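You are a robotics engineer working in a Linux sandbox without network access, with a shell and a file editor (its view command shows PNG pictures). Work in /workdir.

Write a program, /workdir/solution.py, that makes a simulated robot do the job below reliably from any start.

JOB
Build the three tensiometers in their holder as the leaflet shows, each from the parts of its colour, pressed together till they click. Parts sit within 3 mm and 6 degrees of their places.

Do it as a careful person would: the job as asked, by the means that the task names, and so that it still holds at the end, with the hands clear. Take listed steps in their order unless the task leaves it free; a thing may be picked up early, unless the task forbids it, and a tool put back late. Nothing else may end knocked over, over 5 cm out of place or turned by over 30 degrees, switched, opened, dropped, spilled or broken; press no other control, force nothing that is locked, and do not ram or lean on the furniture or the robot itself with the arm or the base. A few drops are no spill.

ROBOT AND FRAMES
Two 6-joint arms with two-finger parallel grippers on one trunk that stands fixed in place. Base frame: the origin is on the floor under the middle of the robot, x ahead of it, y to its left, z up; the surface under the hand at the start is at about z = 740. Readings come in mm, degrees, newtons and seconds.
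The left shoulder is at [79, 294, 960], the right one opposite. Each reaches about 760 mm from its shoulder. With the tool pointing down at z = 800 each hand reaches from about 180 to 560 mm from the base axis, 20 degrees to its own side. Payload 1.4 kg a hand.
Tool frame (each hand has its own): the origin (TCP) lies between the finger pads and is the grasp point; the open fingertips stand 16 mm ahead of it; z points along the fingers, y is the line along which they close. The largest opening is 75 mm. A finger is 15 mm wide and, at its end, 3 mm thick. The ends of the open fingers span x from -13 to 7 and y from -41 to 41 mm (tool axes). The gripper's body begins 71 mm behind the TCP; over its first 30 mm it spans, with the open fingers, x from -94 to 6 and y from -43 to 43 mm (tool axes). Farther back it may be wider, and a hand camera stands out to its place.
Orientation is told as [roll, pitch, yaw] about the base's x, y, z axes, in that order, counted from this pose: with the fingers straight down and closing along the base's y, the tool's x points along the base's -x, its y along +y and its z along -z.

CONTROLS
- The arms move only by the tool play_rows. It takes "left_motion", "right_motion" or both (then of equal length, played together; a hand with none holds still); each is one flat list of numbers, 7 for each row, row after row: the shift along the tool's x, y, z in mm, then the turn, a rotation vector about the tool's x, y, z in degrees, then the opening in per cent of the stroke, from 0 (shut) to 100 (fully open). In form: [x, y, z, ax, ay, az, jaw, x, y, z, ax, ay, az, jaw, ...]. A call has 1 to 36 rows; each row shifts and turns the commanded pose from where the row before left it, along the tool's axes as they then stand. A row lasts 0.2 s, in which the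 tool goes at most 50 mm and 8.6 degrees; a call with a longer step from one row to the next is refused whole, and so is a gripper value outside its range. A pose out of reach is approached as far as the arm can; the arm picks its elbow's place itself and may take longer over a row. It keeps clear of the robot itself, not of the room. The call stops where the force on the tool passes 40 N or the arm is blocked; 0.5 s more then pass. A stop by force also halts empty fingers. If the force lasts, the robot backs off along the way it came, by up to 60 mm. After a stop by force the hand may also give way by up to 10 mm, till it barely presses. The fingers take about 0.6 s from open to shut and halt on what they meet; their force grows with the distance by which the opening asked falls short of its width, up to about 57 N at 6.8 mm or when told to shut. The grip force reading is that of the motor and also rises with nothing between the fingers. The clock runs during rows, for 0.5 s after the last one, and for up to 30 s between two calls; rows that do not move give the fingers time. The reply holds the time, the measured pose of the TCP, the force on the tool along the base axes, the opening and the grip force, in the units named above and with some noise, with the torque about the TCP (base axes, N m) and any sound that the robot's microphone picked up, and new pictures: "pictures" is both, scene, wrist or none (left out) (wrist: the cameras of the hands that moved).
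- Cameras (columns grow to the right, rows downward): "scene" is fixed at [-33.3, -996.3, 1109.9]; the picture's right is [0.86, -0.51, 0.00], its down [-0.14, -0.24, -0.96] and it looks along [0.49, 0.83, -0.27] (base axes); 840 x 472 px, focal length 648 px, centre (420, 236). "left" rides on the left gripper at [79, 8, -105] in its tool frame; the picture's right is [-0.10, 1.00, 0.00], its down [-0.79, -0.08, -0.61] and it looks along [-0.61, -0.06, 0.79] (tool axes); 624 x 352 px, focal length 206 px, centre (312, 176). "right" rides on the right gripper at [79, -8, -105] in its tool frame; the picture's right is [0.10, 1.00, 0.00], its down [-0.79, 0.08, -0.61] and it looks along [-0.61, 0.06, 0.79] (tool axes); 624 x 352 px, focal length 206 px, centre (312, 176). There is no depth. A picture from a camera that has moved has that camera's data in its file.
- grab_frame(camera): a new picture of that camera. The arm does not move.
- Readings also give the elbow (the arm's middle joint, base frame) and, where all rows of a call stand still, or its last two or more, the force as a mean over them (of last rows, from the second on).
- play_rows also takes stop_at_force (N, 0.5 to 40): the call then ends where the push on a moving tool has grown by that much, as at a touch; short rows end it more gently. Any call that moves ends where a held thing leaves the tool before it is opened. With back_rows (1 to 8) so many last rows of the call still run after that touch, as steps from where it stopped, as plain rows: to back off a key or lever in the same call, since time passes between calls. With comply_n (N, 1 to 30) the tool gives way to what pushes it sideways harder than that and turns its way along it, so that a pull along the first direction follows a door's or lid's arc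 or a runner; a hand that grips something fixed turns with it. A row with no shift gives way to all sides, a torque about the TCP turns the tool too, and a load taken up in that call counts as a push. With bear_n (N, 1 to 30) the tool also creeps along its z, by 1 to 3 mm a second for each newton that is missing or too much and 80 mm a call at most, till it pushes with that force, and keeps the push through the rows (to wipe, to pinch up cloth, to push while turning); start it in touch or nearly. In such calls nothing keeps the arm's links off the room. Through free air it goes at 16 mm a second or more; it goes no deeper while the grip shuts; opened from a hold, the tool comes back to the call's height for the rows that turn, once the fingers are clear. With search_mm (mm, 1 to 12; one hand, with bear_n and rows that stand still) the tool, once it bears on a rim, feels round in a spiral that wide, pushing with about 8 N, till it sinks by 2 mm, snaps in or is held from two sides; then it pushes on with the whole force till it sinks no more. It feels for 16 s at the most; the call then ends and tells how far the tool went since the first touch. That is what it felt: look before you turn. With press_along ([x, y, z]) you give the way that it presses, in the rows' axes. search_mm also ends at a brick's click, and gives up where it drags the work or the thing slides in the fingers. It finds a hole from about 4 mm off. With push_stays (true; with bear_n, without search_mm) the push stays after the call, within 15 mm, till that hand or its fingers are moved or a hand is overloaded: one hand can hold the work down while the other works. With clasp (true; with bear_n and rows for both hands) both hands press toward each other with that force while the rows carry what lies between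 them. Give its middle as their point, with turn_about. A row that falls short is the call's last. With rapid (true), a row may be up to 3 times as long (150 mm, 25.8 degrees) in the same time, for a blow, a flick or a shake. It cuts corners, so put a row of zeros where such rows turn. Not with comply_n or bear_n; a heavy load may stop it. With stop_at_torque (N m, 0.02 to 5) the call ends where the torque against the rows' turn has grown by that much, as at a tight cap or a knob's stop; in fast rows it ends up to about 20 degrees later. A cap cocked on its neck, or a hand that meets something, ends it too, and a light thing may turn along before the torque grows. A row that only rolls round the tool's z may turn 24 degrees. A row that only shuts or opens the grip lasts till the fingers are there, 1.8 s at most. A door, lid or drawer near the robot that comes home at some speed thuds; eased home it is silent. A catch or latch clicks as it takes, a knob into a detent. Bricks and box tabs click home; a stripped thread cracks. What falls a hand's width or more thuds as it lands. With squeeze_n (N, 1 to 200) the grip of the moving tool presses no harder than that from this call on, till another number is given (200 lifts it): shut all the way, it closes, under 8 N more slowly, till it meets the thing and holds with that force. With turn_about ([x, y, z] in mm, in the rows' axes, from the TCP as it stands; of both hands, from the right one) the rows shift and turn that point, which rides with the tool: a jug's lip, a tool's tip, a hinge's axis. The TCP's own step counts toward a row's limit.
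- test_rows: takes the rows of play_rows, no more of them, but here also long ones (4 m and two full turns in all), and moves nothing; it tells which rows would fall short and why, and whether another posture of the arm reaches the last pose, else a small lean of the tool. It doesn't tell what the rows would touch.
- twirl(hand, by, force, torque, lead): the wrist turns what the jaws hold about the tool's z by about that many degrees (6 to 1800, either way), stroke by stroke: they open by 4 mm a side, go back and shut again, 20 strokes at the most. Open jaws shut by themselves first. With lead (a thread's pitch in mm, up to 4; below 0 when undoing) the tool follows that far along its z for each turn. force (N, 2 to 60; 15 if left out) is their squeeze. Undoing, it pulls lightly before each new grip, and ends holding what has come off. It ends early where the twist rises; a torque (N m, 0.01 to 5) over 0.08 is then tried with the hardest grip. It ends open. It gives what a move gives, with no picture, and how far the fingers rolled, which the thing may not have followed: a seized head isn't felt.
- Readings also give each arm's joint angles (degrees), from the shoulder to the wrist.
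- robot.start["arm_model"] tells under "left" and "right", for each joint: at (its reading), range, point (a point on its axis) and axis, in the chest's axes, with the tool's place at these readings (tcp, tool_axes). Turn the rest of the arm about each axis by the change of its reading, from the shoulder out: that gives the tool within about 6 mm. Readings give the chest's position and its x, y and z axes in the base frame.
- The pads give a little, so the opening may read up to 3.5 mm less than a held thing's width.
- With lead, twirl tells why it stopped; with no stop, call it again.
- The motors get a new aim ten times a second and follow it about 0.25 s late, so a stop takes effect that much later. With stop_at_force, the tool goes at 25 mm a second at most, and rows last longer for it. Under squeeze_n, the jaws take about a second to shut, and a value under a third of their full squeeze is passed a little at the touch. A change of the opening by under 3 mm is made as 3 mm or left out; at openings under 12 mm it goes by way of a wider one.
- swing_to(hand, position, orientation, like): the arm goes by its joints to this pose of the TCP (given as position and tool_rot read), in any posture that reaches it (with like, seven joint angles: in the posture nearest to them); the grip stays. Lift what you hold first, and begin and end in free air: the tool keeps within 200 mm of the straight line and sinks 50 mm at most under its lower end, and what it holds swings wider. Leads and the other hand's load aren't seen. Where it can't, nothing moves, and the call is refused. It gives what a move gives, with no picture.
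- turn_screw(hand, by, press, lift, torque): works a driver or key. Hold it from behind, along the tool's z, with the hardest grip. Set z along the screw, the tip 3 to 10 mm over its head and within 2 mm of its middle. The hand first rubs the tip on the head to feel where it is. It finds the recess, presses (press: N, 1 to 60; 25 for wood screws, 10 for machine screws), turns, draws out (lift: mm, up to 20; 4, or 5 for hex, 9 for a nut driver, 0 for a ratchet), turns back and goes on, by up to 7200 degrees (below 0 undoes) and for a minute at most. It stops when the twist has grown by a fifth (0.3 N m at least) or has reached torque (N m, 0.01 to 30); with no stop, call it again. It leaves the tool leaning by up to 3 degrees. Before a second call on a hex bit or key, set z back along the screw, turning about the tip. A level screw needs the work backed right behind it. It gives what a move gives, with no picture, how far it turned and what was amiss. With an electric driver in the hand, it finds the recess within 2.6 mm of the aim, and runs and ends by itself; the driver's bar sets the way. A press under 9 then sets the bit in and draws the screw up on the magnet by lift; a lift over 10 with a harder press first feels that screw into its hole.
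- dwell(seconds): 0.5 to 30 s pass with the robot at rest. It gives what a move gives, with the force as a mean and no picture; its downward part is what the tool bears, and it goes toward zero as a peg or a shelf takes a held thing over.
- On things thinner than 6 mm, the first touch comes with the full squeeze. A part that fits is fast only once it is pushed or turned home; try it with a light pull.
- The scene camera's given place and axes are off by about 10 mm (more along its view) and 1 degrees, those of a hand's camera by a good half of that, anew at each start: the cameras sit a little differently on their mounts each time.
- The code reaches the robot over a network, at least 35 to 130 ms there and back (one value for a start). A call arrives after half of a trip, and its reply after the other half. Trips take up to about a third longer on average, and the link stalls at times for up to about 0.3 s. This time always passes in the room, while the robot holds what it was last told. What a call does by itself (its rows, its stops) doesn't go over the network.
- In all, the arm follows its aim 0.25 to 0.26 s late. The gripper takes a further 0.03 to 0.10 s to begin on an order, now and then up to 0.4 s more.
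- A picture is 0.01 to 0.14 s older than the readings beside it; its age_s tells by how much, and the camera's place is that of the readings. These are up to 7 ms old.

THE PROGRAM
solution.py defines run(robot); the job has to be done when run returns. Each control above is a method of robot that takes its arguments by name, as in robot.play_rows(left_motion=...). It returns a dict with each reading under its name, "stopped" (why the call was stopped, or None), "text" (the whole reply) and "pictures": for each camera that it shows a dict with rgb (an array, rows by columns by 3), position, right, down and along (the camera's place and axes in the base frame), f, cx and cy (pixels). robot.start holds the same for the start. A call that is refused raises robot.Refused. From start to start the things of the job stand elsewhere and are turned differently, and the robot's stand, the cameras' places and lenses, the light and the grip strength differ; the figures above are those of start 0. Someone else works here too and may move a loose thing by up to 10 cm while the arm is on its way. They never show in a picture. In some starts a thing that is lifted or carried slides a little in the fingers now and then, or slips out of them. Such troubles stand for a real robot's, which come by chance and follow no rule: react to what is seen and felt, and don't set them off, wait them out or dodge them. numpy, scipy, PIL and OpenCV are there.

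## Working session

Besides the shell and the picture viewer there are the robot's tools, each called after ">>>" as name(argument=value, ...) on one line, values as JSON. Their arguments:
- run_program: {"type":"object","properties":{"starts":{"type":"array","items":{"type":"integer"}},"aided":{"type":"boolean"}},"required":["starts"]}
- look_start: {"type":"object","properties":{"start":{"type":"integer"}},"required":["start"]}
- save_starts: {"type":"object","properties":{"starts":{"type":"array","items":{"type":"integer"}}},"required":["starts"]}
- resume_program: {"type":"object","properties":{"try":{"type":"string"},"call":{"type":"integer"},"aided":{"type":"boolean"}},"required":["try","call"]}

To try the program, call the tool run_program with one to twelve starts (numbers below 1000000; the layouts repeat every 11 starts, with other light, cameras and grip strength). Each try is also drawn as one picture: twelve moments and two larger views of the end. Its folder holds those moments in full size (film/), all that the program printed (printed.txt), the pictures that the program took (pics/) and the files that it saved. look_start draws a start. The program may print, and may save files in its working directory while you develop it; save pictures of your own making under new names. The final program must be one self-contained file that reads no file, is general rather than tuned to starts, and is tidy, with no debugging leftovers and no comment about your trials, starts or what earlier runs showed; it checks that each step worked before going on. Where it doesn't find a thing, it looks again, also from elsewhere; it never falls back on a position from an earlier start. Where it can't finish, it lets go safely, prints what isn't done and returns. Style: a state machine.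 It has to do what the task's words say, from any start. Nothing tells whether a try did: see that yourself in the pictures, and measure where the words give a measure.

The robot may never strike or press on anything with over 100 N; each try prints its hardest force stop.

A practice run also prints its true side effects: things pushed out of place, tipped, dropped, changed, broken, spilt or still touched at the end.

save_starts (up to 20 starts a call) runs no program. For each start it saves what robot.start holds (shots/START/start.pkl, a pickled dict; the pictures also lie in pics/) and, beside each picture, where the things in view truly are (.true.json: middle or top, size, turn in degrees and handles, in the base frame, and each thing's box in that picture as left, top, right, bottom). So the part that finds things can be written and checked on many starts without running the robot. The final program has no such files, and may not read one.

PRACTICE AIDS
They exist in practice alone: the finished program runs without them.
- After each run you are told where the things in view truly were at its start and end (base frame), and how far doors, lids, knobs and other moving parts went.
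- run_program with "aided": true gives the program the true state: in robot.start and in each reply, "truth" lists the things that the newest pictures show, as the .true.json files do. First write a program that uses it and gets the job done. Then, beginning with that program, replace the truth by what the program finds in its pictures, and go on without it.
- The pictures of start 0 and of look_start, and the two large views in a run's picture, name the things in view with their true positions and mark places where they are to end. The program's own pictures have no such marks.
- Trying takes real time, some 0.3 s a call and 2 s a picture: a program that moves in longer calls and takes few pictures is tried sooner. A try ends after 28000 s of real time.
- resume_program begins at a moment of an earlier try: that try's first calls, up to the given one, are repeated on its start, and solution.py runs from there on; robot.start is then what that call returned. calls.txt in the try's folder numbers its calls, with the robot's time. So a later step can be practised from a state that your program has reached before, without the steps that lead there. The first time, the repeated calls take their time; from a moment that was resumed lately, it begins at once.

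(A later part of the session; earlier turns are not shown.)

```bash
cd /workdir; wc -l src/*; cat build.py; cat src/a_geometry.py src/b_bodies.py
```

```text
      0 src/__pycache__
    237 src/a_geometry.py
    321 src/b_bodies.py
    372 src/c_vision.py
    190 src/d_arm.py
    225 src/e_finding.py
    186 src/f_world.py
    335 src/g_plan.py
    421 src/h_job.py
   2287 total
"""build.py [dev]: concatenates src/ into solution.py"""
import glob,sys
dev='dev' in sys.argv
out=[]
for f in sorted(glob.glob('/workdir/src/?_*.py')):
    for l in open(f):
        if '#DEV' in l and (not dev or 'import *' in l): continue
        out.append(l)
s=''.join(out)
if dev: s+="\n\nimport sys; sys.path.insert(0,'/workdir/dev')\nimport dbg; run=dbg.wrap(globals())\n"
open('/workdir/solution.py','w').write(s); print(s.count('\n'),'lines')
"""Builds three tensiometers in their holder, in the order of the leaflet.

The hand cameras first calibrate both arms against the holder and map the bench. Each part is
then picked (with a regrasp on the bench where its pose asks for one), measured in the fingers,
lined up with its seat by eye, pressed home and checked. Units are mm, degrees and newtons.
"""
import itertools
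from collections import namedtuple

import cv2
import numpy as np
from scipy.sparse.csgraph import dijkstra
from scipy.spatial.transform import Rotation

TABLE = 740.0
UP = np.array([0.0, 0.0, 1.0])
DOWN = np.diag([-1.0, 1.0, -1.0])
SIDE = {"left": 1.0, "right": -1.0}


# ---------------------------------------------------------------- geometry

def norm(v):
    return np.linalg.norm(v, axis=-1)


def unit(v):
    v = np.asarray(v, float)
    return v / (norm(v)[..., None] + 1e-12)


def ramp(x, low, high):
    return np.clip((x - low) / (high - low), 0.0, 1.0)


def rotation(vector):
    return Rotation.from_rotvec(np.asarray(vector, float), degrees=True).as_matrix()


def rotvec(R):
    return Rotation.from_matrix(R).as_rotvec(degrees=True)


def about(axis, angle):
    """Rotation matrices about a coordinate axis, for one angle or an array of them."""
    a = np.radians(angle)
    i, j = (axis + 1) % 3, (axis + 2) % 3
    R = np.zeros(np.shape(a) + (3, 3))
    R[..., axis, axis] = 1.0
    R[..., i, i] = R[..., j, j] = np.cos(a)
    R[..., j, i] = np.sin(a)
    R[..., i, j] = -R[..., j, i]
    return R


def pose(position, R=np.eye(3)):
    position = np.asarray(position, float)
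    T = np.zeros(np.broadcast_shapes(position.shape[:-1], R.shape[:-2]) + (4, 4))
    T[..., :3, :3], T[..., :3, 3], T[..., 3, 3] = R, position, 1.0
    return T


def inverse(T):
    R = np.swapaxes(T[..., :3, :3], -1, -2)
    return pose(-(R @ T[..., :3, 3:])[..., 0], R)


def carry(T, points):
    """Points given in the frame T (or in each of several), expressed in the outer frame."""
    return np.asarray(points, float) @ np.swapaxes(T[..., :3, :3], -1, -2) + (
        T[..., None, :3, 3] if T.ndim > 2 else T[:3, 3])


def shifted(T, shift):
    return pose(T[..., :3, 3] + shift, T[..., :3, :3])


def nudged(T, step, centre):
    """T turned by step[3:] about a centre and shifted by step[:3]."""
    R = rotation(step[3:])
    return pose(centre + R @ (T[:3, 3] - centre) + step[:3], R @ T[:3, :3])


def difference(A, B):
    return np.concatenate([A[..., :3, 3] - B[..., :3, 3],
                           rotvec(A[..., :3, :3] @ np.swapaxes(B[..., :3, :3], -1, -2))], -1)


def along(origin, axis):
    """A frame at the origin with its z along the axis and its y level."""
    z = unit(axis)
    y = unit(np.cross(UP, z)) if abs(z[2]) < 0.999 else unit(np.cross(z, [1.0, 0.0, 0.0]))
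    return pose(origin, np.c_[np.cross(y, z), y, z])


def angle(a, b):
    return float(np.degrees(np.arctan2(norm(np.cross(a, b)), np.dot(a, b))))


def turn_onto(a, b):
    return unit(np.cross(a, b)) * angle(a, b)


def heading(yaw):
    return np.array([np.cos(np.radians(yaw)), np.sin(np.radians(yaw)), 0.0])


def bearing(v):
    return float(np.degrees(np.arctan2(v[1], v[0])))


def tool_pose(position, yaw, tilt):
    """The tool pointing down, leant forward by tilt and then turned by yaw."""
    return pose(position, about(2, yaw) @ about(1, -np.asarray(tilt, float)) @ DOWN)


def grid(*axes):
    return np.stack(np.meshgrid(*axes, indexing="ij"), -1).reshape(-1, len(axes)).astype(float)


def between(A, B, step, turn):
    """Poses on the straight way from A (left out) to B."""
    d = difference(B, A)
    n = int(max(1, np.ceil(norm(d[:3]) / step), np.ceil(norm(d[3:]) / turn)))
    t = np.arange(1, n + 1)[:, None] / n
    return pose(A[:3, 3] + t * d[:3], rotation(t * d[3:]) @ A[:3, :3])


# ---------------------------------------------------------------- arm kinematics

JOINT_LOW = np.array([-145.0, -88.0, 16.0, -88.0, -84.0, -118.0])
JOINT_HIGH = np.array([145.0, 118.0, 175.0, 88.0, 84.0, 118.0])
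JOINT_MIDDLE = np.array([0.0, 25.0, 90.0, 45.0, 0.0, 0.0])
SHOULDER, UPPER_ARM, FOREARM, WRIST = 20.0, 264.0, np.array([245.0, 0.0, 60.0]), 74.0
HAND = np.array([44.0, 0.0, 166.3])


def links(q):
    """Shoulder, elbow, wrist frame and tool frame for joint angles q, from the arm's root."""
    swing = about(2, q[..., 0])
    shoulder = swing[..., 0] * SHOULDER
    elbow = shoulder + (swing @ about(1, q[..., 1]))[..., 2] * UPPER_ARM
    wrist = elbow + swing @ about(1, q[..., 1] + q[..., 2] - 90) @ FOREARM
    R = swing @ about(1, q[..., 1] + q[..., 2] + q[..., 3] - 180)
    tool = R @ about(0, q[..., 4]) @ DOWN @ about(2, q[..., 5])
    return shoulder, elbow, pose(wrist, R), pose(wrist - WRIST * R[..., 2] + tool @ HAND, tool)


def joint_angles(T):
    """Inverse of links(); NaN where the pose is out of reach."""
    R = T[..., :3, :3]
    w = T[..., :3, 3] - R @ HAND
    swing = np.degrees(np.arctan2(w[..., 1], w[..., 0]))
    R = about(2, -swing) @ R
    yaw = np.degrees(np.arcsin(np.clip(R[..., 1, 2], -1, 1)))
    pitch = np.arctan2(-R[..., 0, 2], -R[..., 2, 2])
    r = norm(w[..., :2]) + WRIST * np.sin(pitch) - SHOULDER
    z = w[..., 2] + WRIST * np.cos(pitch)
    fore = norm(FOREARM)
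    c = (r * r + z * z - UPPER_ARM ** 2 - fore ** 2) / (2 * UPPER_ARM * fore)
    bend = np.where(np.abs(c) <= 1, np.arccos(np.clip(c, -1, 1)), np.nan)
    lift = np.degrees(np.arctan2(r, z) - np.arctan2(fore * np.sin(bend), UPPER_ARM + fore * np.cos(bend)))
    elbow = np.degrees(bend + np.arctan2(FOREARM[2], FOREARM[0]))
    pitch = np.degrees(pitch)
    M = DOWN @ about(0, -yaw) @ about(1, -pitch) @ R
    roll = np.degrees(np.arctan2(M[..., 1, 0], M[..., 0, 0]))
    return np.stack([swing, lift, elbow, (pitch - lift - elbow) % 360 - 180, yaw, roll], -1)


def joint_room(q):
    """Degrees to the nearest joint limit; negative where out of reach."""
    return np.nan_to_num(np.minimum(q - JOINT_LOW, JOINT_HIGH - q).min(-1), nan=-99.0)


class ArmModel:
    """Maps read joint angles to the true pose of the hand and of its camera.

    Its values are: joint offsets, joint gains, gravity sag, root pose and camera mount."""

    SPREAD = np.r_[0.8, 1.5, 1.5, 2.0, 2.0, 2.0, [0.35] * 6, [0.6] * 4,
                   3.0, 3.0, 3.0, 0.9, 0.9, 0.3, 2.7, 2.7, 6.5, 0.45, 0.45, 0.45]
    PLAY = np.array([0.09, 0.05, 0.05, 0.07, 0.09, 0.11])
    MOUNT = slice(22, 28)

    def __init__(self, hand):
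        s = SIDE[hand]
        self.hand = hand
        self.root = np.array([60.0, 300.0 * s, 960.0])
        self.values = np.zeros(len(self.SPREAD))
        z = unit([-0.6092, -0.0597 * s, 0.7908])
        x = unit(np.cross([-0.787, -0.077 * s, -0.6121], z))
        self.given_mount = pose([79.2, 7.75 * s, -105.1], np.c_[x, np.cross(z, x), z])

    def move(self, step):
        self.values = self.values + step

    @staticmethod
    def joint_error(q, v):
        a = np.radians(q)
        pitch = a[..., 1] + a[..., 2] + a[..., 3] - np.pi
        hand = -np.sin(pitch) * (0.55 + 0.45 * np.cos(a[..., 4]))
        fore = np.sin(a[..., 1] + a[..., 2] - 0.24) + 0.35 * hand
        load = np.stack([0.65 * np.sin(a[..., 1]) + 0.45 * fore - 0.7, fore - 1, hand,
                         np.sin(a[..., 4]) * np.cos(pitch)], -1)
        error = v[..., :6] + v[..., 6:12] * (q - JOINT_MIDDLE) / 100
        error[..., 1:5] += v[..., 12:16] * load
        return error

    def base(self, v):
        return pose(self.root + v[..., 16:19], rotation(v[..., 19:22]))

    def mount(self, v=None):
        v = self.values if v is None else v
        return self.given_mount @ pose(v[..., 22:25], rotation(v[..., 25:28]))

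    def frames(self, q, v=None):
        v = self.values if v is None else v
        shoulder, elbow, wrist, tool = links(q + self.joint_error(q, v))
        B = self.base(v)
        return B @ pose(shoulder), B @ pose(elbow), B @ wrist, B @ tool

    def tool(self, q):
        return self.frames(q)[3]

    def solve(self, T):
        true = joint_angles(inverse(self.base(self.values)) @ T)
        return true - self.joint_error(true - self.joint_error(true, self.values), self.values)

    def as_read(self, q):
        return shifted(links(q)[3], self.root)

    def from_read(self, T):
        return joint_angles(shifted(T, -self.root))

    def camera(self, view, v, play):
        q = self.from_read(view.given @ inverse(self.given_mount))
        return self.frames(q + play, v)[3] @ self.mount(v)
from a_geometry import *  #DEV


# ---------------------------------------------------------------- models of the things

NOTHING, GREEN, ORANGE, BLUE, BLACK, WHITE, GLASS, HOLE, DARK, WOOD, PAPER, OTHER = range(12)
COLOURS = {GREEN: "green", ORANGE: "orange", BLUE: "blue"}
STEPS = ("cup", "shaft", "collar", "tube", "gauge")
PUSH_FITS = ("shaft", "tube", "gauge")
SHAFT_LENGTH = {GREEN: 70.0, ORANGE: 110.0, BLUE: 150.0}
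SPIGOT, SOCKET_RADIUS, COLLAR_BORE = 11.0, 6.2, 11.0
BOARD = 12.0
CORNERS = grid([-1, 1], [-1, 1], [-1, 1])
RESTING_TILTS = {"cup": (0, 88), "shaft": (0, 93), "collar": (0, 90), "tube": (0, 90), "gauge": (0, 58, 90, 180)}


def profile(kind, c):
    """A part as a row of cylinders from its lower end: (from, to, radius, surface)."""
    if kind == "cup":
        return [(0, 38, 10.8, WHITE), (38, 65.3, 11.95, c), (65.3, 76, 5.5, WHITE)]
    if kind == "shaft":
        n = SHAFT_LENGTH[c]
        return [(0, 17.5, 12.9, c), (17.5, n - 10.8, 9.85, c), (n - 10.8, n, 5.5, WHITE)]
    if kind == "tube":
        return [(0, 16, 12.85, c), (16, 36, 10.6, GLASS), (36, 45.5, 12.85, c), (45.5, 56, 5.5, WHITE)]
    if kind == "gauge":
        return [(0, 17.3, 12.85, c), (17.3, 32.3, 23.8, c), (32.3, 34, 23.5, WHITE)]
    return [(0, 11.4, 20.9, BLACK)]


def seat_height(kind, colour):
    """How far a part's lower end stands above that of the cup in a finished tensiometer."""
    shaft = profile("cup", colour)[-1][0]
    tube = shaft + profile("shaft", colour)[-1][0]
    return {"cup": 0.0, "shaft": shaft, "collar": shaft + 19.0, "tube": tube,
            "gauge": tube + profile("tube", colour)[-1][0]}[kind]


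def joined(sections, kind, colour):
    """The profile of a stack with one more part in its place."""
    new = np.array(profile(kind, colour), float) + np.array([1, 1, 0, 0]) * seat_height(kind, colour)
    low, high = new[0, 0], new[-1, 1]
    return [*((a, min(b, low), r, s) for a, b, r, s in sections if a < low - 0.1), *new,
            *((max(a, high), b, r, s) for a, b, r, s in sections if b > high)]


class Box:
    """A solid for sight lines and clearance."""

    def __init__(self, T, low, high, surface=OTHER):
        low, high = np.array(low, float), np.array(high, float)
        self.T, self.half, self.surface = T @ pose((low + high) / 2), (high - low) / 2, surface
        self.extent = np.abs(self.T[:3, :3]) @ self.half

    def distance(self, points):
        d = np.abs((points - self.T[:3, 3]) @ self.T[:3, :3]) - self.half
        return norm(np.maximum(d, 0)) + np.minimum(d.max(-1), 0)

    def cast(self, eye, rays):
        o, d = (eye - self.T[:3, 3]) @ self.T[:3, :3], rays @ self.T[:3, :3]
        d = np.where(np.abs(d) < 1e-9, 1e-9, d)
        a, b = (-self.half - o) / d, (self.half - o) / d
        near, far = np.minimum(a, b).max(1), np.maximum(a, b).min(1)
        hit = (near < far) & (near > 0)
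        return np.where(hit, near, np.inf), np.where(hit, self.surface, NOTHING)


class Cylinder:
    """A solid for clearance, along the z of its frame."""

    def __init__(self, T, low, high, radius):
        self.T, self.half, self.radius = T @ pose([0, 0, (low + high) / 2]), (high - low) / 2, radius
        axis = self.T[:3, 2]
        self.extent = np.abs(axis) * self.half + radius * np.sqrt(np.maximum(1 - axis ** 2, 0))

    def distance(self, points):
        p = (points - self.T[:3, 3]) @ self.T[:3, :3]
        a, b = norm(p[:, :2]) - self.radius, np.abs(p[:, 2]) - self.half
        return np.hypot(np.maximum(a, 0), np.maximum(b, 0)) + np.minimum(np.maximum(a, b), 0)


def cast_all(things, eye, rays):
    """Depth and surface of the first thing that each ray meets."""
    depth, surface = np.full(len(rays), np.inf), np.zeros(len(rays), int)
    for thing in things:
        t, s = thing.cast(eye, rays)
        nearer = t < depth
        depth[nearer], surface[nearer] = t[nearer], s[nearer]
    return depth, surface


def line_samples(a, b, step, surface):
    """Points, directions and surfaces along a straight edge."""
    a, b = np.array(a, float), np.array(b, float)
    n = int(np.clip(norm(b - a) / step, 2, 24))
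    t = (np.arange(n)[:, None] + 0.5) / n
    return a + t * (b - a), np.tile(unit(b - a), (n, 1)), np.full(n, surface)


def circle_samples(centre, radius, step, surface):
    n = int(np.clip(2 * np.pi * radius / step, 12, 56))
    a = np.arange(n) * 2 * np.pi / n
    c, s = np.cos(a), np.sin(a)
    return centre + radius * np.c_[c, s, 0 * a], np.c_[-s, c, 0 * a], np.full(n, surface)


def loop_samples(corners, step, surface):
    return [line_samples(corners[i - 1], corners[i], step, surface) for i in range(len(corners))]


def box_samples(low, high, step, surface):
    corners = [(low[0], low[1]), (high[0], low[1]), (high[0], high[1]), (low[0], high[1])]
    return (loop_samples([(*c, low[2]) for c in corners], step, surface)
            + loop_samples([(*c, high[2]) for c in corners], step, surface)
            + [line_samples((*c, low[2]), (*c, high[2]), step, surface) for c in corners])


class Body:
    """A rigid thing with a pose that the cameras can refine."""

    middle = np.zeros(3)
    size = 0.0

    def __init__(self, T):
        self.T = T

    @property
    def centre(self):
        return carry(self.T, self.middle)

    @property
    def axis(self):
        return self.T[:3, 2]

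    def move(self, step):
        self.T = nudged(self.T, step, self.centre)

    def cast(self, eye, rays):
        return cast_all(self.solids(), eye, rays)

    def outline(self):
        """Points whose hull holds the body."""
        return np.vstack([carry(box.T, CORNERS * box.half) for box in self.solids()])


class Part(Body):
    """One of the round parts; its frame is at the lower end, z toward the upper end."""

    def __init__(self, kind, colour, T=np.eye(4), sections=None, squash=1.0):
        super().__init__(T)
        self.kind, self.colour, self.scale = kind, colour, np.array([1.0, squash, 1.0])
        self.sections = np.array(profile(kind, colour) if sections is None else sections, float)
        self.length, self.radius = self.sections[-1, 1], self.sections[:, 2].max()
        self.middle = np.array([0.0, 0.0, self.length / 2])
        self.size = float(np.hypot(self.length / 2, self.radius))
        self.bore = {"collar": COLLAR_BORE, "cup": 0.0}.get(kind, SOCKET_RADIUS)

    def __str__(self):
        return f"{COLOURS.get(self.colour, 'drip')} {self.kind}"

    def at(self, T, squash=1.0):
        return Part(self.kind, self.colour, T, self.sections, squash)

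    def resting(self, place, tilt, yaw):
        """The same part with its middle over a place and its lowest point at that height."""
        part = self.at(pose([0, 0, 0], about(2, yaw) @ about(1, tilt)))
        return self.at(shifted(part.T, place - np.r_[part.centre[:2], part.lowest()]))

    @property
    def tilt(self):
        return angle(self.axis, UP)

    def outline(self):
        return carry(self.T, self.middle + CORNERS * [self.radius, self.radius, self.length / 2])

    def point(self, height):
        return self.T[:3, 3] + height * self.axis

    def lowest(self):
        """Height of the part's lowest point."""
        ends = self.T[2, 3] + self.sections[:, :2] * self.axis[2]
        return float((ends.min(1) - self.sections[:, 2] * norm(self.axis[:2])).min())

    def solids(self):
        return [Cylinder(self.T, low, high, radius) for low, high, radius, _ in self.sections]

    def skin(self):
        """Points that cover the part's surface, in its own frame."""
        return np.vstack([circle_samples(z * UP, radius, 8.0, OTHER)[0] for low, high, radius, _ in self.sections
                          for z in np.linspace(low, high, 2 + int((high - low) / 16))])

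    def cast(self, eye, rays):
        o, d = (eye - self.T[:3, 3]) @ self.T[:3, :3] / self.scale, rays @ self.T[:3, :3] / self.scale
        a = d[:, 0] ** 2 + d[:, 1] ** 2 + 1e-12
        closest = -(d[:, :2] @ o[:2]) / a
        miss = o[0] ** 2 + o[1] ** 2 - closest * closest * a
        inside = self.sections[:, 2] ** 2 - miss[:, None]
        half = np.sqrt(np.maximum(inside, 0) / a[:, None])
        dz = np.where(np.abs(d[:, 2:]) < 1e-9, 1e-9, d[:, 2:])
        low, high = (self.sections[:, 0] - o[2]) / dz, (self.sections[:, 1] - o[2]) / dz
        enter, leave = np.minimum(low, high), np.maximum(low, high)
        near = np.maximum(enter, closest[:, None] - half)
        hit = (inside > 0) & (near < np.minimum(leave, closest[:, None] + half)) & (near > 0)
        near = np.where(hit, near, np.inf)
        k = near.argmin(1)
        depth = near[np.arange(len(d)), k]
        surface = np.where(np.isfinite(depth), self.sections[k, 3], NOTHING).astype(int)
        if self.bore:
            half = np.sqrt(np.maximum(self.bore ** 2 - miss, 0) / a)
            in_bore = (depth == enter[:, 0]) & (np.abs(enter[:, 0] - closest) < half)
            if self.kind == "collar":
                through = in_bore & (closest + half > leave[:, 0])
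                depth = np.where(through, np.inf, np.where(in_bore, closest + half, depth))
                surface[through] = NOTHING
            else:
                surface[in_bore & (d[:, 2] > 0)] = OTHER
        return depth, surface

    def edges(self, eye, step):
        """Where the part's painted surface may end, seen from an eye in the part's frame."""
        away, toward = norm(eye[:2]), np.arctan2(eye[1], eye[0])
        found = []
        for k, (low, high, radius, surface) in enumerate(self.sections):
            if surface == self.colour and away > 1.05 * radius:
                for a in toward + np.arccos(radius / away) * np.array([1, -1]):
                    side = radius * np.array([np.cos(a), np.sin(a), 0])
                    found.append(line_samples(side + (low + 0.6) * UP, side + (high - 0.6) * UP, step, self.colour))
            for z, other in ((low, k - 1), (high, k + 1)):
                if surface == self.colour or (0 <= other < len(self.sections) and self.sections[other, 2] > radius):
                    found.append(circle_samples(z * UP, radius, step, self.colour))
                if self.kind == "collar":
                    found.append(circle_samples(z * UP, self.bore, step, self.colour))
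        return [(points * self.scale, directions, surfaces) for points, directions, surfaces in found]


class Holder(Body):
    """The holder; its frame is on the bench under the middle hole, x away from the colour marks."""

    middle = np.array([0.0, 0.0, 25.0])
    size = 165.0
    TOP, HOLE_RADIUS, FLOOR = 44.0, 11.5, 12.0
    SLOT = {GREEN: 95.0, ORANGE: 0.0, BLUE: -95.0}
    BLOCK = ((-25.0, -135.0, BOARD), (25.0, 135.0, TOP))
    PLATE_MARK, FACE_MARK, MARK_HALF = (-42.0, -28.0), (16.0, 39.0), 22.0
    MARK = np.array([-29.0, 0.0, 21.0])

    def solids(self):
        return [Box(self.T, *self.BLOCK, DARK), Box(self.T, (-45, -140, 0), (30, 140, BOARD)),
                Box(self.T, (-16, -163, 0), (10, 163, 8))]

    def seat(self, colour):
        return self.T @ pose([0.0, self.SLOT[colour], self.FLOOR])

    def cast(self, eye, rays):
        depth, surface = super().cast(eye, rays)
        x, y, z = carry(inverse(self.T), eye + np.minimum(depth, 1e5)[:, None] * rays).T
        on_plate = (np.abs(z - BOARD) < 0.01) & (x > self.PLATE_MARK[0]) & (x < self.PLATE_MARK[1])
        on_face = (np.abs(x - self.BLOCK[0][0]) < 0.01) & (z > self.FACE_MARK[0]) & (z < self.FACE_MARK[1])
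        for colour, slot in self.SLOT.items():
            surface[(on_plate | on_face) & (np.abs(y - slot) < self.MARK_HALF)] = colour
            surface[(np.abs(z - self.TOP) < 0.01) & (np.hypot(x, y - slot) < self.HOLE_RADIUS)] = HOLE
        return depth, surface

    def edges(self, eye, step):
        found = box_samples(*self.BLOCK, 2 * step, DARK)
        (x0, x1), (z0, z1), face = self.PLATE_MARK, self.FACE_MARK, self.BLOCK[0][0]
        for colour, slot in self.SLOT.items():
            a, b = slot - self.MARK_HALF, slot + self.MARK_HALF
            found += loop_samples([(x0, a, BOARD), (x1, a, BOARD), (x1, b, BOARD), (x0, b, BOARD)], 2 * step, colour)
            found += loop_samples([(face, a, z0), (face, a, z1), (face, b, z1), (face, b, z0)], 2 * step, colour)
            found.append(circle_samples(np.array([0, slot, self.TOP]), self.HOLE_RADIUS, 1.5 * step, HOLE))
        return found


class Rack(Body):
    """A wooden board with pegs; the cup rack also has a block with holes along its front."""

    middle = np.array([0.0, 0.0, 8.0])
    size = 136.0
    PLATE, BLOCK = ((-69.0, -114.5, 0.0), (69.0, 114.5, BOARD)), ((-69.0, -114.5, BOARD), (-23.0, 114.5, 34.0))

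    def __init__(self, T, with_block):
        super().__init__(T)
        self.boxes = [self.PLATE, self.BLOCK][:1 + with_block]
        self.pegs = grid([44.5] if with_block else [-44.5, 44.5], [-82, 0, 82], [BOARD])

    def solids(self):
        return ([Box(self.T, *box, WOOD) for box in self.boxes]
                + [Box(self.T @ pose(peg), (-4.5, -4.5, 0), (4.5, 4.5, 9), WOOD) for peg in self.pegs])

    def edges(self, eye, step):
        return [edge for box in self.boxes for edge in box_samples(*box, 3 * step, WOOD)]


class Leaflet(Body):
    """The leaflet on its stand; its frame is at the middle of the sheet's lower edge."""

    middle = np.array([70.0, 0.0, 130.0])
    size = 265.0
    SHEET, HALF, HEIGHT = pose([0.0, 0.0, 2.0], about(1, 28.0)), 210.0, 297.0

    def solids(self):
        return [Box(self.T @ self.SHEET, (0, -self.HALF, 0), (3, self.HALF, self.HEIGHT), PAPER),
                Box(self.T, (3, -self.HALF, 0), (180, self.HALF, 1.5)), Box(self.T, (90, -150, 0), (170, 150, 150))]

    def edges(self, eye, step):
        corners = [(0, -self.HALF, 0), (0, self.HALF, 0), (0, self.HALF, self.HEIGHT), (0, -self.HALF, self.HEIGHT)]
        return loop_samples(carry(self.SHEET, corners), 3 * step, PAPER)


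FINGER_TIP = [(7, 0.15, 16), (-6.4, 0, 16), (7, 2.7, 16), (-6.4, 2.7, 16),
              (7, 0, -10.7), (-28.3, 0.9, -10.7), (7, 7.4, -10.7), (-28.3, 7.4, -10.7)]
FINGER_ROOT = FINGER_TIP[4:] + [(-55, 1.9, -43), (7.4, 22.1, -47.1), (9, 26.5, -57), (9, 26.5, -64),
                                (9, 0, -64), (-55, 26, -64), (-55, 2, -64)]
FINGER_EDGES = [((-11, 0.2, 10.4), (-37.3, 1.3, -21.6), -1), ((7, 3.4, 12), (7, 6.7, -6.7), 1),
                ((7, 8.6, -13.6), (7.4, 20.9, -44.2), 1), ((7, 0.9, 16), (7, 2.0, 16), 0)]
PALM = [(x, y, z) for x, z in ((9, -69), (9, -95), (-66, -66), (-66, -130)) for y in (-44, 44)]


def finger_points(points, side, opening):
    return (np.array(points, float) + [0, opening / 2, 0]) * [1, side, 1]wc: src/__pycache__: Is a directory
```

```bash
cd /workdir; cat src/c_vision.py
```

```text
from b_bodies import *  #DEV


# ---------------------------------------------------------------- pictures and edge fitting

class View:
    """One picture with its camera pose and maps that tell which surface each pixel may show."""

    def __init__(self, picture, rig, opening, other_arm, light):
        self.rig, self.opening, self.other_arm = rig, opening, other_arm
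        self.rgb = picture["rgb"].astype(np.float32)
        self.f, self.c = picture["f"], np.array([picture["cx"], picture["cy"]]) - 0.5
        u, _, vt = np.linalg.svd(np.c_[picture["right"], picture["down"], picture["along"]])
        self.given = pose(picture["position"], u @ vt)
        self.height, self.width = self.rgb.shape[:2]
        self.hidden = np.zeros((self.height, self.width), np.uint8)
        self.play = np.zeros(6)
        self.light, self.maps = light, {}
        self.depth = self.surface = None
        self.place()
        self.mask()
        self.classify()

    def place(self):
        self.T = self.rig.camera(self, self.rig.values, self.play)

    @property
    def eye(self):
        return self.T[:3, 3]

    def project(self, points):
        P = (points - self.eye) @ self.T[:3, :3]
        return self.c + self.f * P[..., :2] / np.maximum(P[..., 2:], 1e-3), P[..., 2]

    def rays(self, uv):
        return np.c_[(uv - self.c) / self.f, np.ones(len(uv))] @ self.T[:3, :3].T

    def on_plane(self, uv, z):
        rays = self.rays(np.atleast_2d(uv))
        return self.eye + rays * (z - self.eye[2]) / np.minimum(rays[:, 2:], -1e-3)

    def shows(self, uv, border=3):
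        ok = ((uv > border) & (uv < [self.width - 1 - border, self.height - 1 - border])).all(-1)
        i = np.rint(uv[ok]).astype(int)
        ok[ok] = self.hidden[i[:, 1], i[:, 0]] == 0
        return ok

    def hide(self, points, pad):
        """Masks the convex hull of some points."""
        uv, depth = self.project(points)
        if (depth > 1).sum() >= 3:
            hull = cv2.convexHull(np.rint(np.clip(uv[depth > 1], -4000, 4000)).astype(np.int32))
            cv2.fillConvexPoly(self.hidden, hull, 1)
            cv2.polylines(self.hidden, [hull], True, 1, 2 * pad + 1)

    def mask(self):
        """Hides the pixels that show the robot itself."""
        tool, opening = self.T @ inverse(self.rig.mount()), self.opening
        self.hidden[:] = 0
        self.hide_spheres(*self.other_arm)
        self.hide(carry(tool, PALM), 3)
        for side in (1, -1):
            self.hide(carry(tool, finger_points(FINGER_TIP, side, opening)), 2)
            self.hide(carry(tool, finger_points(FINGER_ROOT, side, opening)), 3)
        bar = grid([9, -5], [-opening / 2 - 20, max(opening / 2, 38 - opening / 2)], [-57, -70])
        self.hide(carry(tool, bar * [1, -SIDE[self.rig.hand], 1]), 3)

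    def classify(self):
        """Takes the bare bench as neutral grey and works out the surface maps."""
        uv, depth = self.project(grid(np.arange(330, 660, 8), np.arange(-520, 360, 8), [TABLE]))
        i = np.rint(uv[self.shows(uv) & (depth > 0)]).astype(int)
        seen = self.rgb[i[:, 1], i[:, 0]]
        if len(seen) > 300 or self.light is None:
            tint = np.log((seen[:, [0, 2]] + 4) / (seen[:, 1:2] + 4))
            grey = (np.abs(tint - [0.07, -0.19]) < 0.22).all(1) & (seen[:, 1] > 0.6 * np.percentile(seen[:, 1], 75))
            if grey.sum() > 0.4 * len(seen) or self.light is None:
                self.light = np.median(seen[grey] if grey.any() else seen, 0)
        r, g, b = np.moveaxis(np.log(self.rgb * (128 / self.light) + 8), 2, 0)
        red, blue = r - g, b - g
        bright = np.log(self.rgb.mean(2) * (128 / self.light.mean()) + 8) - np.float32(np.log(136))
        lit = ramp(np.maximum(np.maximum(r, g), b), 3.3, 3.7)
        tint = np.maximum(np.abs(red), 0.6 * np.abs(blue))
        self.maps = {GREEN: ramp(np.minimum(-red, 0.1 - blue), 0.16, 0.4) * lit,
                     ORANGE: ramp(red, 0.41, 0.57) * lit,
                     BLUE: ramp(np.minimum(blue, (blue - red) / 1.7), 0.24, 0.44) * lit,
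                     BLACK: ramp(bright, -0.6, -0.95) * ramp(tint, 0.4, 0.25),
                     WHITE: ramp(bright, 0.0, 0.25) * ramp(tint, 0.25, 0.15),
                     WOOD: ramp(red, 0.1, 0.18) * ramp(red, 0.55, 0.43) * ramp(blue, -0.15, -0.27) * lit,
                     OTHER: ramp(tint, 0.14, 0.08) * ramp(np.abs(bright + 0.1), 0.55, 0.4),
                     DARK: -bright / 0.55}

    def hide_spheres(self, centres, radii):
        uv, depth = self.project(centres)
        for centre, d, radius in zip(uv, depth, radii):
            off = norm(centre - self.c) / self.f
            if d > 0.6 * radius and off < 4:
                size = self.f * radius / d * np.hypot(1, off)
                cv2.circle(self.hidden, tuple(int(c) for c in centre), int(size), 1, -1)

    def render(self, body, pad=0, clip=True):
        """The window (left, top, right, bottom) that a body covers, with its depth and surface there."""
        uv, depth = self.project(body.outline())
        size = np.array([self.width, self.height])
        low, high = np.floor(uv.min(0)).astype(int) - pad, np.ceil(uv.max(0)).astype(int) + pad + 1
        if depth.max() < 20 or (high <= 0).any() or (low >= size).any() or (not clip and depth.min() < 40):
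            return None
        if clip:
            low, high = np.maximum(low, 0), np.minimum(high, size)
        pixels = grid(np.arange(low[1], high[1]), np.arange(low[0], high[0]))[:, ::-1]
        depth, surface = body.cast(self.eye, self.rays(pixels))
        return (*low, *high), depth.reshape((high - low)[::-1]), surface.reshape((high - low)[::-1])

    def paint(self, bodies, afresh=False):
        """Keeps a record of which pixels the known bodies account for."""
        if afresh:
            self.depth = np.full(self.hidden.shape, 1e5, np.float32)
            self.surface = np.zeros(self.hidden.shape, np.uint8)
        for (x0, y0, x1, y1), depth, surface in filter(None, map(self.render, bodies)):
            nearer = depth < self.depth[y0:y1, x0:x1]
            self.depth[y0:y1, x0:x1][nearer] = depth[nearer]
            self.surface[y0:y1, x0:x1][nearer] = surface[nearer]

    def telling(self, colour):
        """The pixels that can tell of a new thing of this colour."""
        alike = (DARK, HOLE, BLACK, PAPER) if colour == BLACK else (colour, PAPER)
        taken = cv2.dilate(np.isin(self.surface, alike).astype(np.uint8), np.ones((5, 5), np.uint8))
        return ((taken | self.hidden) == 0).astype(np.float32)

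    def read_at(self, image, points, behind=6.0):
        """A map's values at some points of the room, and which of these points are in sight."""
        uv, depth = self.project(points)
        seen = self.shows(uv) & (depth > 20)
        x, y = np.rint(np.where(seen[:, None], uv, 0)).astype(int).T
        seen &= self.depth[y, x] > depth - behind
        return image[y, x] * seen, seen

    def sample(self, image, uv):
        uv = uv.astype(np.float32)
        return cv2.remap(image, uv[..., 0], uv[..., 1], cv2.INTER_LINEAR, borderMode=cv2.BORDER_REPLICATE)

    def locate(self, uv, normals, surfaces, reach):
        """Seeks along each normal where the surface ends; gives offsets in pixels and which were found."""
        d = np.arange(-reach - 2.5, reach + 2.6, 0.5)
        lines = uv[:, None] + d[:, None] * normals[:, None]
        values = np.zeros(lines.shape[:2])
        for surface in np.unique(surfaces):
            image = self.maps[DARK if surface in (BLACK, HOLE, PAPER) else surface]
            values[surfaces == surface] = self.sample(image, lines[surfaces == surface]) * (-1.5 if surface == PAPER else 1)
        total = np.cumsum(np.c_[np.zeros(len(values)), values], 1)
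        j = np.arange(5, len(d) - 5)
        gain = (total[:, j] - total[:, j - 5] - total[:, j + 6] + total[:, j + 1]) / 5
        gain = np.minimum(gain, 0.8 + 0.2 * gain)
        best = (gain - 0.15 * (d[j] / reach) ** 2).argmax(1)
        offset, found = d[j][best], gain[np.arange(len(best)), best] > 0.35
        across = np.arange(-2.5, 2.6, 0.5)
        for _ in range(2):
            strip = self.sample(self.rgb, uv[:, None] + (offset[:, None] + across)[..., None] * normals[:, None])
            outer = strip[:, -2:].mean(1)
            jump = strip[:, :2].mean(1) - outer
            contrast = (jump * jump).sum(1) + 1e-6
            share = ((strip - outer[:, None]) * jump[:, None]).sum(2) / contrast[:, None]
            offset = offset + np.clip(0.5 * (share[:, 2:-2] - 0.5).sum(1), -1.2, 1.2)
        return offset, found & (contrast > 150) & self.shows(uv + offset[:, None] * normals)

    def normals(self, points, directions):
        uv = self.project(points)[0]
        t = unit(self.project(points + 0.2 * directions)[0] - uv)
        return np.c_[-t[:, 1], t[:, 0]]

    def in_front(self, body, things):
        """Those things that may stand in the line of sight to a body."""
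        to_body = body.centre - self.eye
        near = []
        for thing in things:
            to_thing = thing.centre - self.eye
            spread = np.degrees(np.arcsin(min(body.size / norm(to_body), 1)) + np.arcsin(min(thing.size / norm(to_thing), 1)))
            if thing is not body and norm(to_thing) - thing.size < norm(to_body) + body.size \
                    and angle(to_body, to_thing) < spread:
                near.append(thing)
        return near


class Sighting:
    """Points on a body's edges and the places in a picture where those edges were found."""

    NOISE, BIAS, SHIFT, ENOUGH = 0.3, 0.18, 0.08, 20

    def __init__(self, view, body, points, uv, normals, surfaces, reach):
        offset, found = view.locate(uv, normals, surfaces, reach)
        self.view, self.body, self.expected, self.surfaces = view, body, len(points), surfaces[found]
        self.points, self.normals = points[found], normals[found]
        self.uv = (uv + offset[:, None] * normals)[found]

    @classmethod
    def of(cls, view, body, things, reach):
        centre, depth = view.project(body.centre)
        if depth < 20 or (np.abs(centre - view.c) > view.c + 2.5 * view.f * body.size / depth).any():
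            return None
        local = carry(inverse(body.T), view.eye)
        points, directions, surfaces = map(np.concatenate, zip(*body.edges(local, 2.5 * depth / view.f)))
        world = carry(body.T, points)
        uv, depth = view.project(world)
        ok = view.shows(uv) & (depth > 25)
        if ok.sum() < 5:
            return None
        points, uv, depth, surfaces = points[ok], uv[ok], depth[ok], surfaces[ok]
        n = view.normals(world[ok], directions[ok] @ body.T[:3, :3].T)
        probes = np.vstack([uv + k * n for k in (0, -0.3, 0.3, -2, 2)])
        t, met = cast_all([body] + view.in_front(body, things), view.eye, view.rays(probes))
        t, met = t.reshape(5, -1), met.reshape(5, -1)
        inner = met == surfaces
        dark = np.isin(met[1:3], (BLACK, HOLE, DARK)).all(0) & (surfaces == DARK)
        marked = np.isin(met[1:3], tuple(COLOURS)).any(0) & (surfaces == DARK)
        ok = ((np.maximum(t[1], t[2]) > depth - 2.5) & (t[0] > depth - 4) & (np.abs(t[1:3] - depth).min(0) < 8)
              & (inner[1] != inner[2]) & (inner[1] == inner[3]) & (inner[2] == inner[4]) & ~dark & ~marked)
        if ok.sum() < 5:
            return None
        n[inner[2]] *= -1
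        return cls(view, body, points[ok], uv[ok], n[ok], surfaces[ok], reach)

    def errors(self):
        return ((self.view.project(carry(self.body.T, self.points))[0] - self.uv) * self.normals).sum(1)

    def agreeing(self):
        return int((np.abs(self.errors()) < 1.0).sum())

    def equations(self, centre, reach):
        """Normal equations for a shift of the body and a turn of it about the centre."""
        view, n = self.view, self.normals
        world = carry(self.body.T, self.points)
        P = (world - view.eye) @ view.T[:3, :3]
        slope = np.c_[n, -(n * P[:, :2]).sum(1) / P[:, 2]] * (view.f / P[:, 2:]) @ view.T[:3, :3].T
        J = np.c_[slope, np.radians(np.cross(world - centre, slope)), np.ones(len(n)), n]
        r = self.errors()
        scale = self.NOISE + 0.3 * max(reach - 2, 0)
        w = 1 / (scale ** 2 + 0.6 * r ** 2) / max(1.0, len(r) / self.ENOUGH / (1 + self.body.size // 100 * 2))
        H, g = J.T @ (J * w[:, None]), J.T @ (r * w)
        K = H[:6, 6:] @ np.linalg.inv(H[6:, 6:] + np.diag(np.array([self.BIAS, self.SHIFT, self.SHIFT]) ** -2))
        return H[:6, :6] - K @ H[6:, :6], g[:6] - K @ g[6:]


def fit_body(body, views, covariance, reaches, things=()):
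    """Fits one body to pictures whose camera poses are known; gives (agreeing, expected, covariance)."""
    prior, moved, seen = np.linalg.inv(covariance), np.zeros(6), []
    H = prior
    for reach in reaches:
        seen = [s for s in (Sighting.of(v, body, things, reach) for v in views) if s]
        for _ in range(2):
            terms = [s.equations(body.centre, reach) for s in seen]
            H = prior + sum(t[0] for t in terms)
            step = -np.linalg.solve(H, prior @ moved + sum(t[1] for t in terms))
            body.move(step)
            moved += step
    return sum(s.agreeing() for s in seen), sum(s.expected for s in seen), np.linalg.inv(H)


def spread(shift, turn, frame=np.eye(3)):
    """A pose covariance from standard deviations along and about the axes of a frame."""
    C = np.zeros((6, 6))
    C[:3, :3] = frame @ np.diag(np.broadcast_to(shift, 3) ** 2.0) @ frame.T
    C[3:, 3:] = frame @ np.diag(np.broadcast_to(turn, 3) ** 2.0) @ frame.T
    return C


def fit_mount(rig, views):
    """Finds how a hand's camera sits on it from the outline of the fingers; gives values and covariance."""
    rows = [(*line_samples(*finger_points([a, b], side, views[0].opening), 2.5, DARK), np.full(1, side * outward))
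            for side in (1, -1) for a, b, outward in FINGER_EDGES]
    points, directions, surfaces = (np.concatenate([r[k] for r in rows]) for k in range(3))
    outward = np.concatenate([np.repeat(r[3], len(r[0])) for r in rows])
    sigma = rig.SPREAD[rig.MOUNT]
    fingers, best = Body(None), (-1, None, None)

    def sight(view, reach):
        view.T, view.hidden[:] = np.eye(4), 0
        world = carry(fingers.T, points)
        n = view.normals(world, directions @ fingers.T[:3, :3].T)
        n *= np.sign(np.where(outward == 0, -n[:, 1], n[:, 0] * outward))[:, None]
        return Sighting(view, fingers, points, view.project(world)[0], n, surfaces, reach)

    for start in grid([-5, 0, 5], [-6, 0, 6], [-9, 0, 9]):
        values = np.r_[start, 0, 0, 0]
        for reach in (8, 5, 3, 2, 2):
            fingers.T = inverse(rig.given_mount @ pose(values[:3], rotation(values[3:])))
            seen = [sight(v, reach) for v in views]
            terms = [s.equations(np.zeros(3), reach) for s in seen]
            H = np.diag(sigma ** -2) + sum(t[0] for t in terms) / len(views)
            values = values - np.linalg.solve(H, values / sigma ** 2 - sum(t[1] for t in terms) / len(views))
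        share = sum(s.agreeing() for s in seen) / sum(s.expected for s in seen)
        if share > best[0]:
            best = (share, values, np.linalg.inv(H))
    print('mount', best[0], best[1])  #DEV
    return best[1:]


class Estimator:
    """Joint Gaussian estimate of the rigs' errors and of the poses of the bodies on the bench."""

    def __init__(self, rigs):
        self.items, self.P = [], np.zeros((0, 0))
        for rig in rigs:
            self.put(rig, np.diag(rig.SPREAD ** 2))

    @property
    def bodies(self):
        return [item for item in self.items if isinstance(item, Body)]

    def span(self, item):
        sizes = [6 if isinstance(i, Body) else len(i.values) for i in self.items]
        k = self.items.index(item)
        return np.arange(sum(sizes[:k]), sum(sizes[:k + 1]))

    def drop(self, item):
        if item in self.items:
            gone = self.span(item)
            self.P = np.delete(np.delete(self.P, gone, 0), gone, 1)
            self.items.remove(item)

    def put(self, item, covariance):
        self.drop(item)
        self.items.append(item)
        n = len(self.P)
        self.P = np.pad(self.P, (0, len(covariance)))
        self.P[n:, n:] = covariance

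    def loosen(self, item, covariance):
        self.P[np.ix_(self.span(item), self.span(item))] += covariance

    def update(self, views, reaches, things=(), commit=True, matches=None):
        """Adjusts everything to some pictures; gives each body's (agreeing, expected) edge counts."""
        n = len(self.P)
        prior = np.diag(np.concatenate([np.zeros(n)] + [v.rig.PLAY ** -2 for v in views]))
        prior[:n, :n] = np.linalg.inv(self.P)
        spans = {item: self.span(item) for item in self.items}
        moved, H, seen = np.concatenate([np.zeros(n)] + [v.play for v in views]), prior, []
        for reach in reaches:
            seen = matches or [[s for s in (Sighting.of(v, b, [*self.bodies, *things], reach) for b in self.bodies) if s]
                               for v in views]
            for _ in range(2):
                H, g = prior.copy(), prior @ moved
                for k, view in enumerate(views):
                    self.gather(view, seen[k], reach, spans, n + 6 * k + np.arange(6), H, g)
                step = -np.linalg.solve(H, g)
                moved += step
                for item, span in spans.items():
                    item.move(step[span])
                for k, view in enumerate(views):
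                    view.play = moved[n + 6 * k:n + 6 * k + 6].copy()
                    view.place()
        if commit:
            self.P = np.linalg.inv(H)[:n, :n]
            self.P = (self.P + self.P.T) / 2
        counts = {}
        for s in itertools.chain(*seen):
            counts[s.body] = counts.get(s.body, 0) + np.array([s.agreeing(), s.expected])
        return counts

    @staticmethod
    def gather(view, sightings, reach, spans, play_span, H, g):
        rig, m = view.rig, len(view.rig.values)
        probe = 1e-3 * np.eye(m + 6)
        camera = difference(rig.camera(view, rig.values + probe[:, :m], view.play + probe[:, m:]), view.T).T / 1e-3
        for s in sightings:
            if (len(s.points) if reach > 2 else s.agreeing()) < 0.45 * s.expected:
                continue
            Hs, gs = s.equations(s.body.centre, reach)
            J = -camera
            J[:3] += np.radians(np.cross(J[3:].T, s.body.centre - view.eye)).T
            J = np.c_[J, np.eye(6)]
            span = np.r_[spans[rig], play_span, spans[s.body]]
            H[np.ix_(span, span)] += J.T @ Hs @ J
            g[span] += J.T @ gs
```

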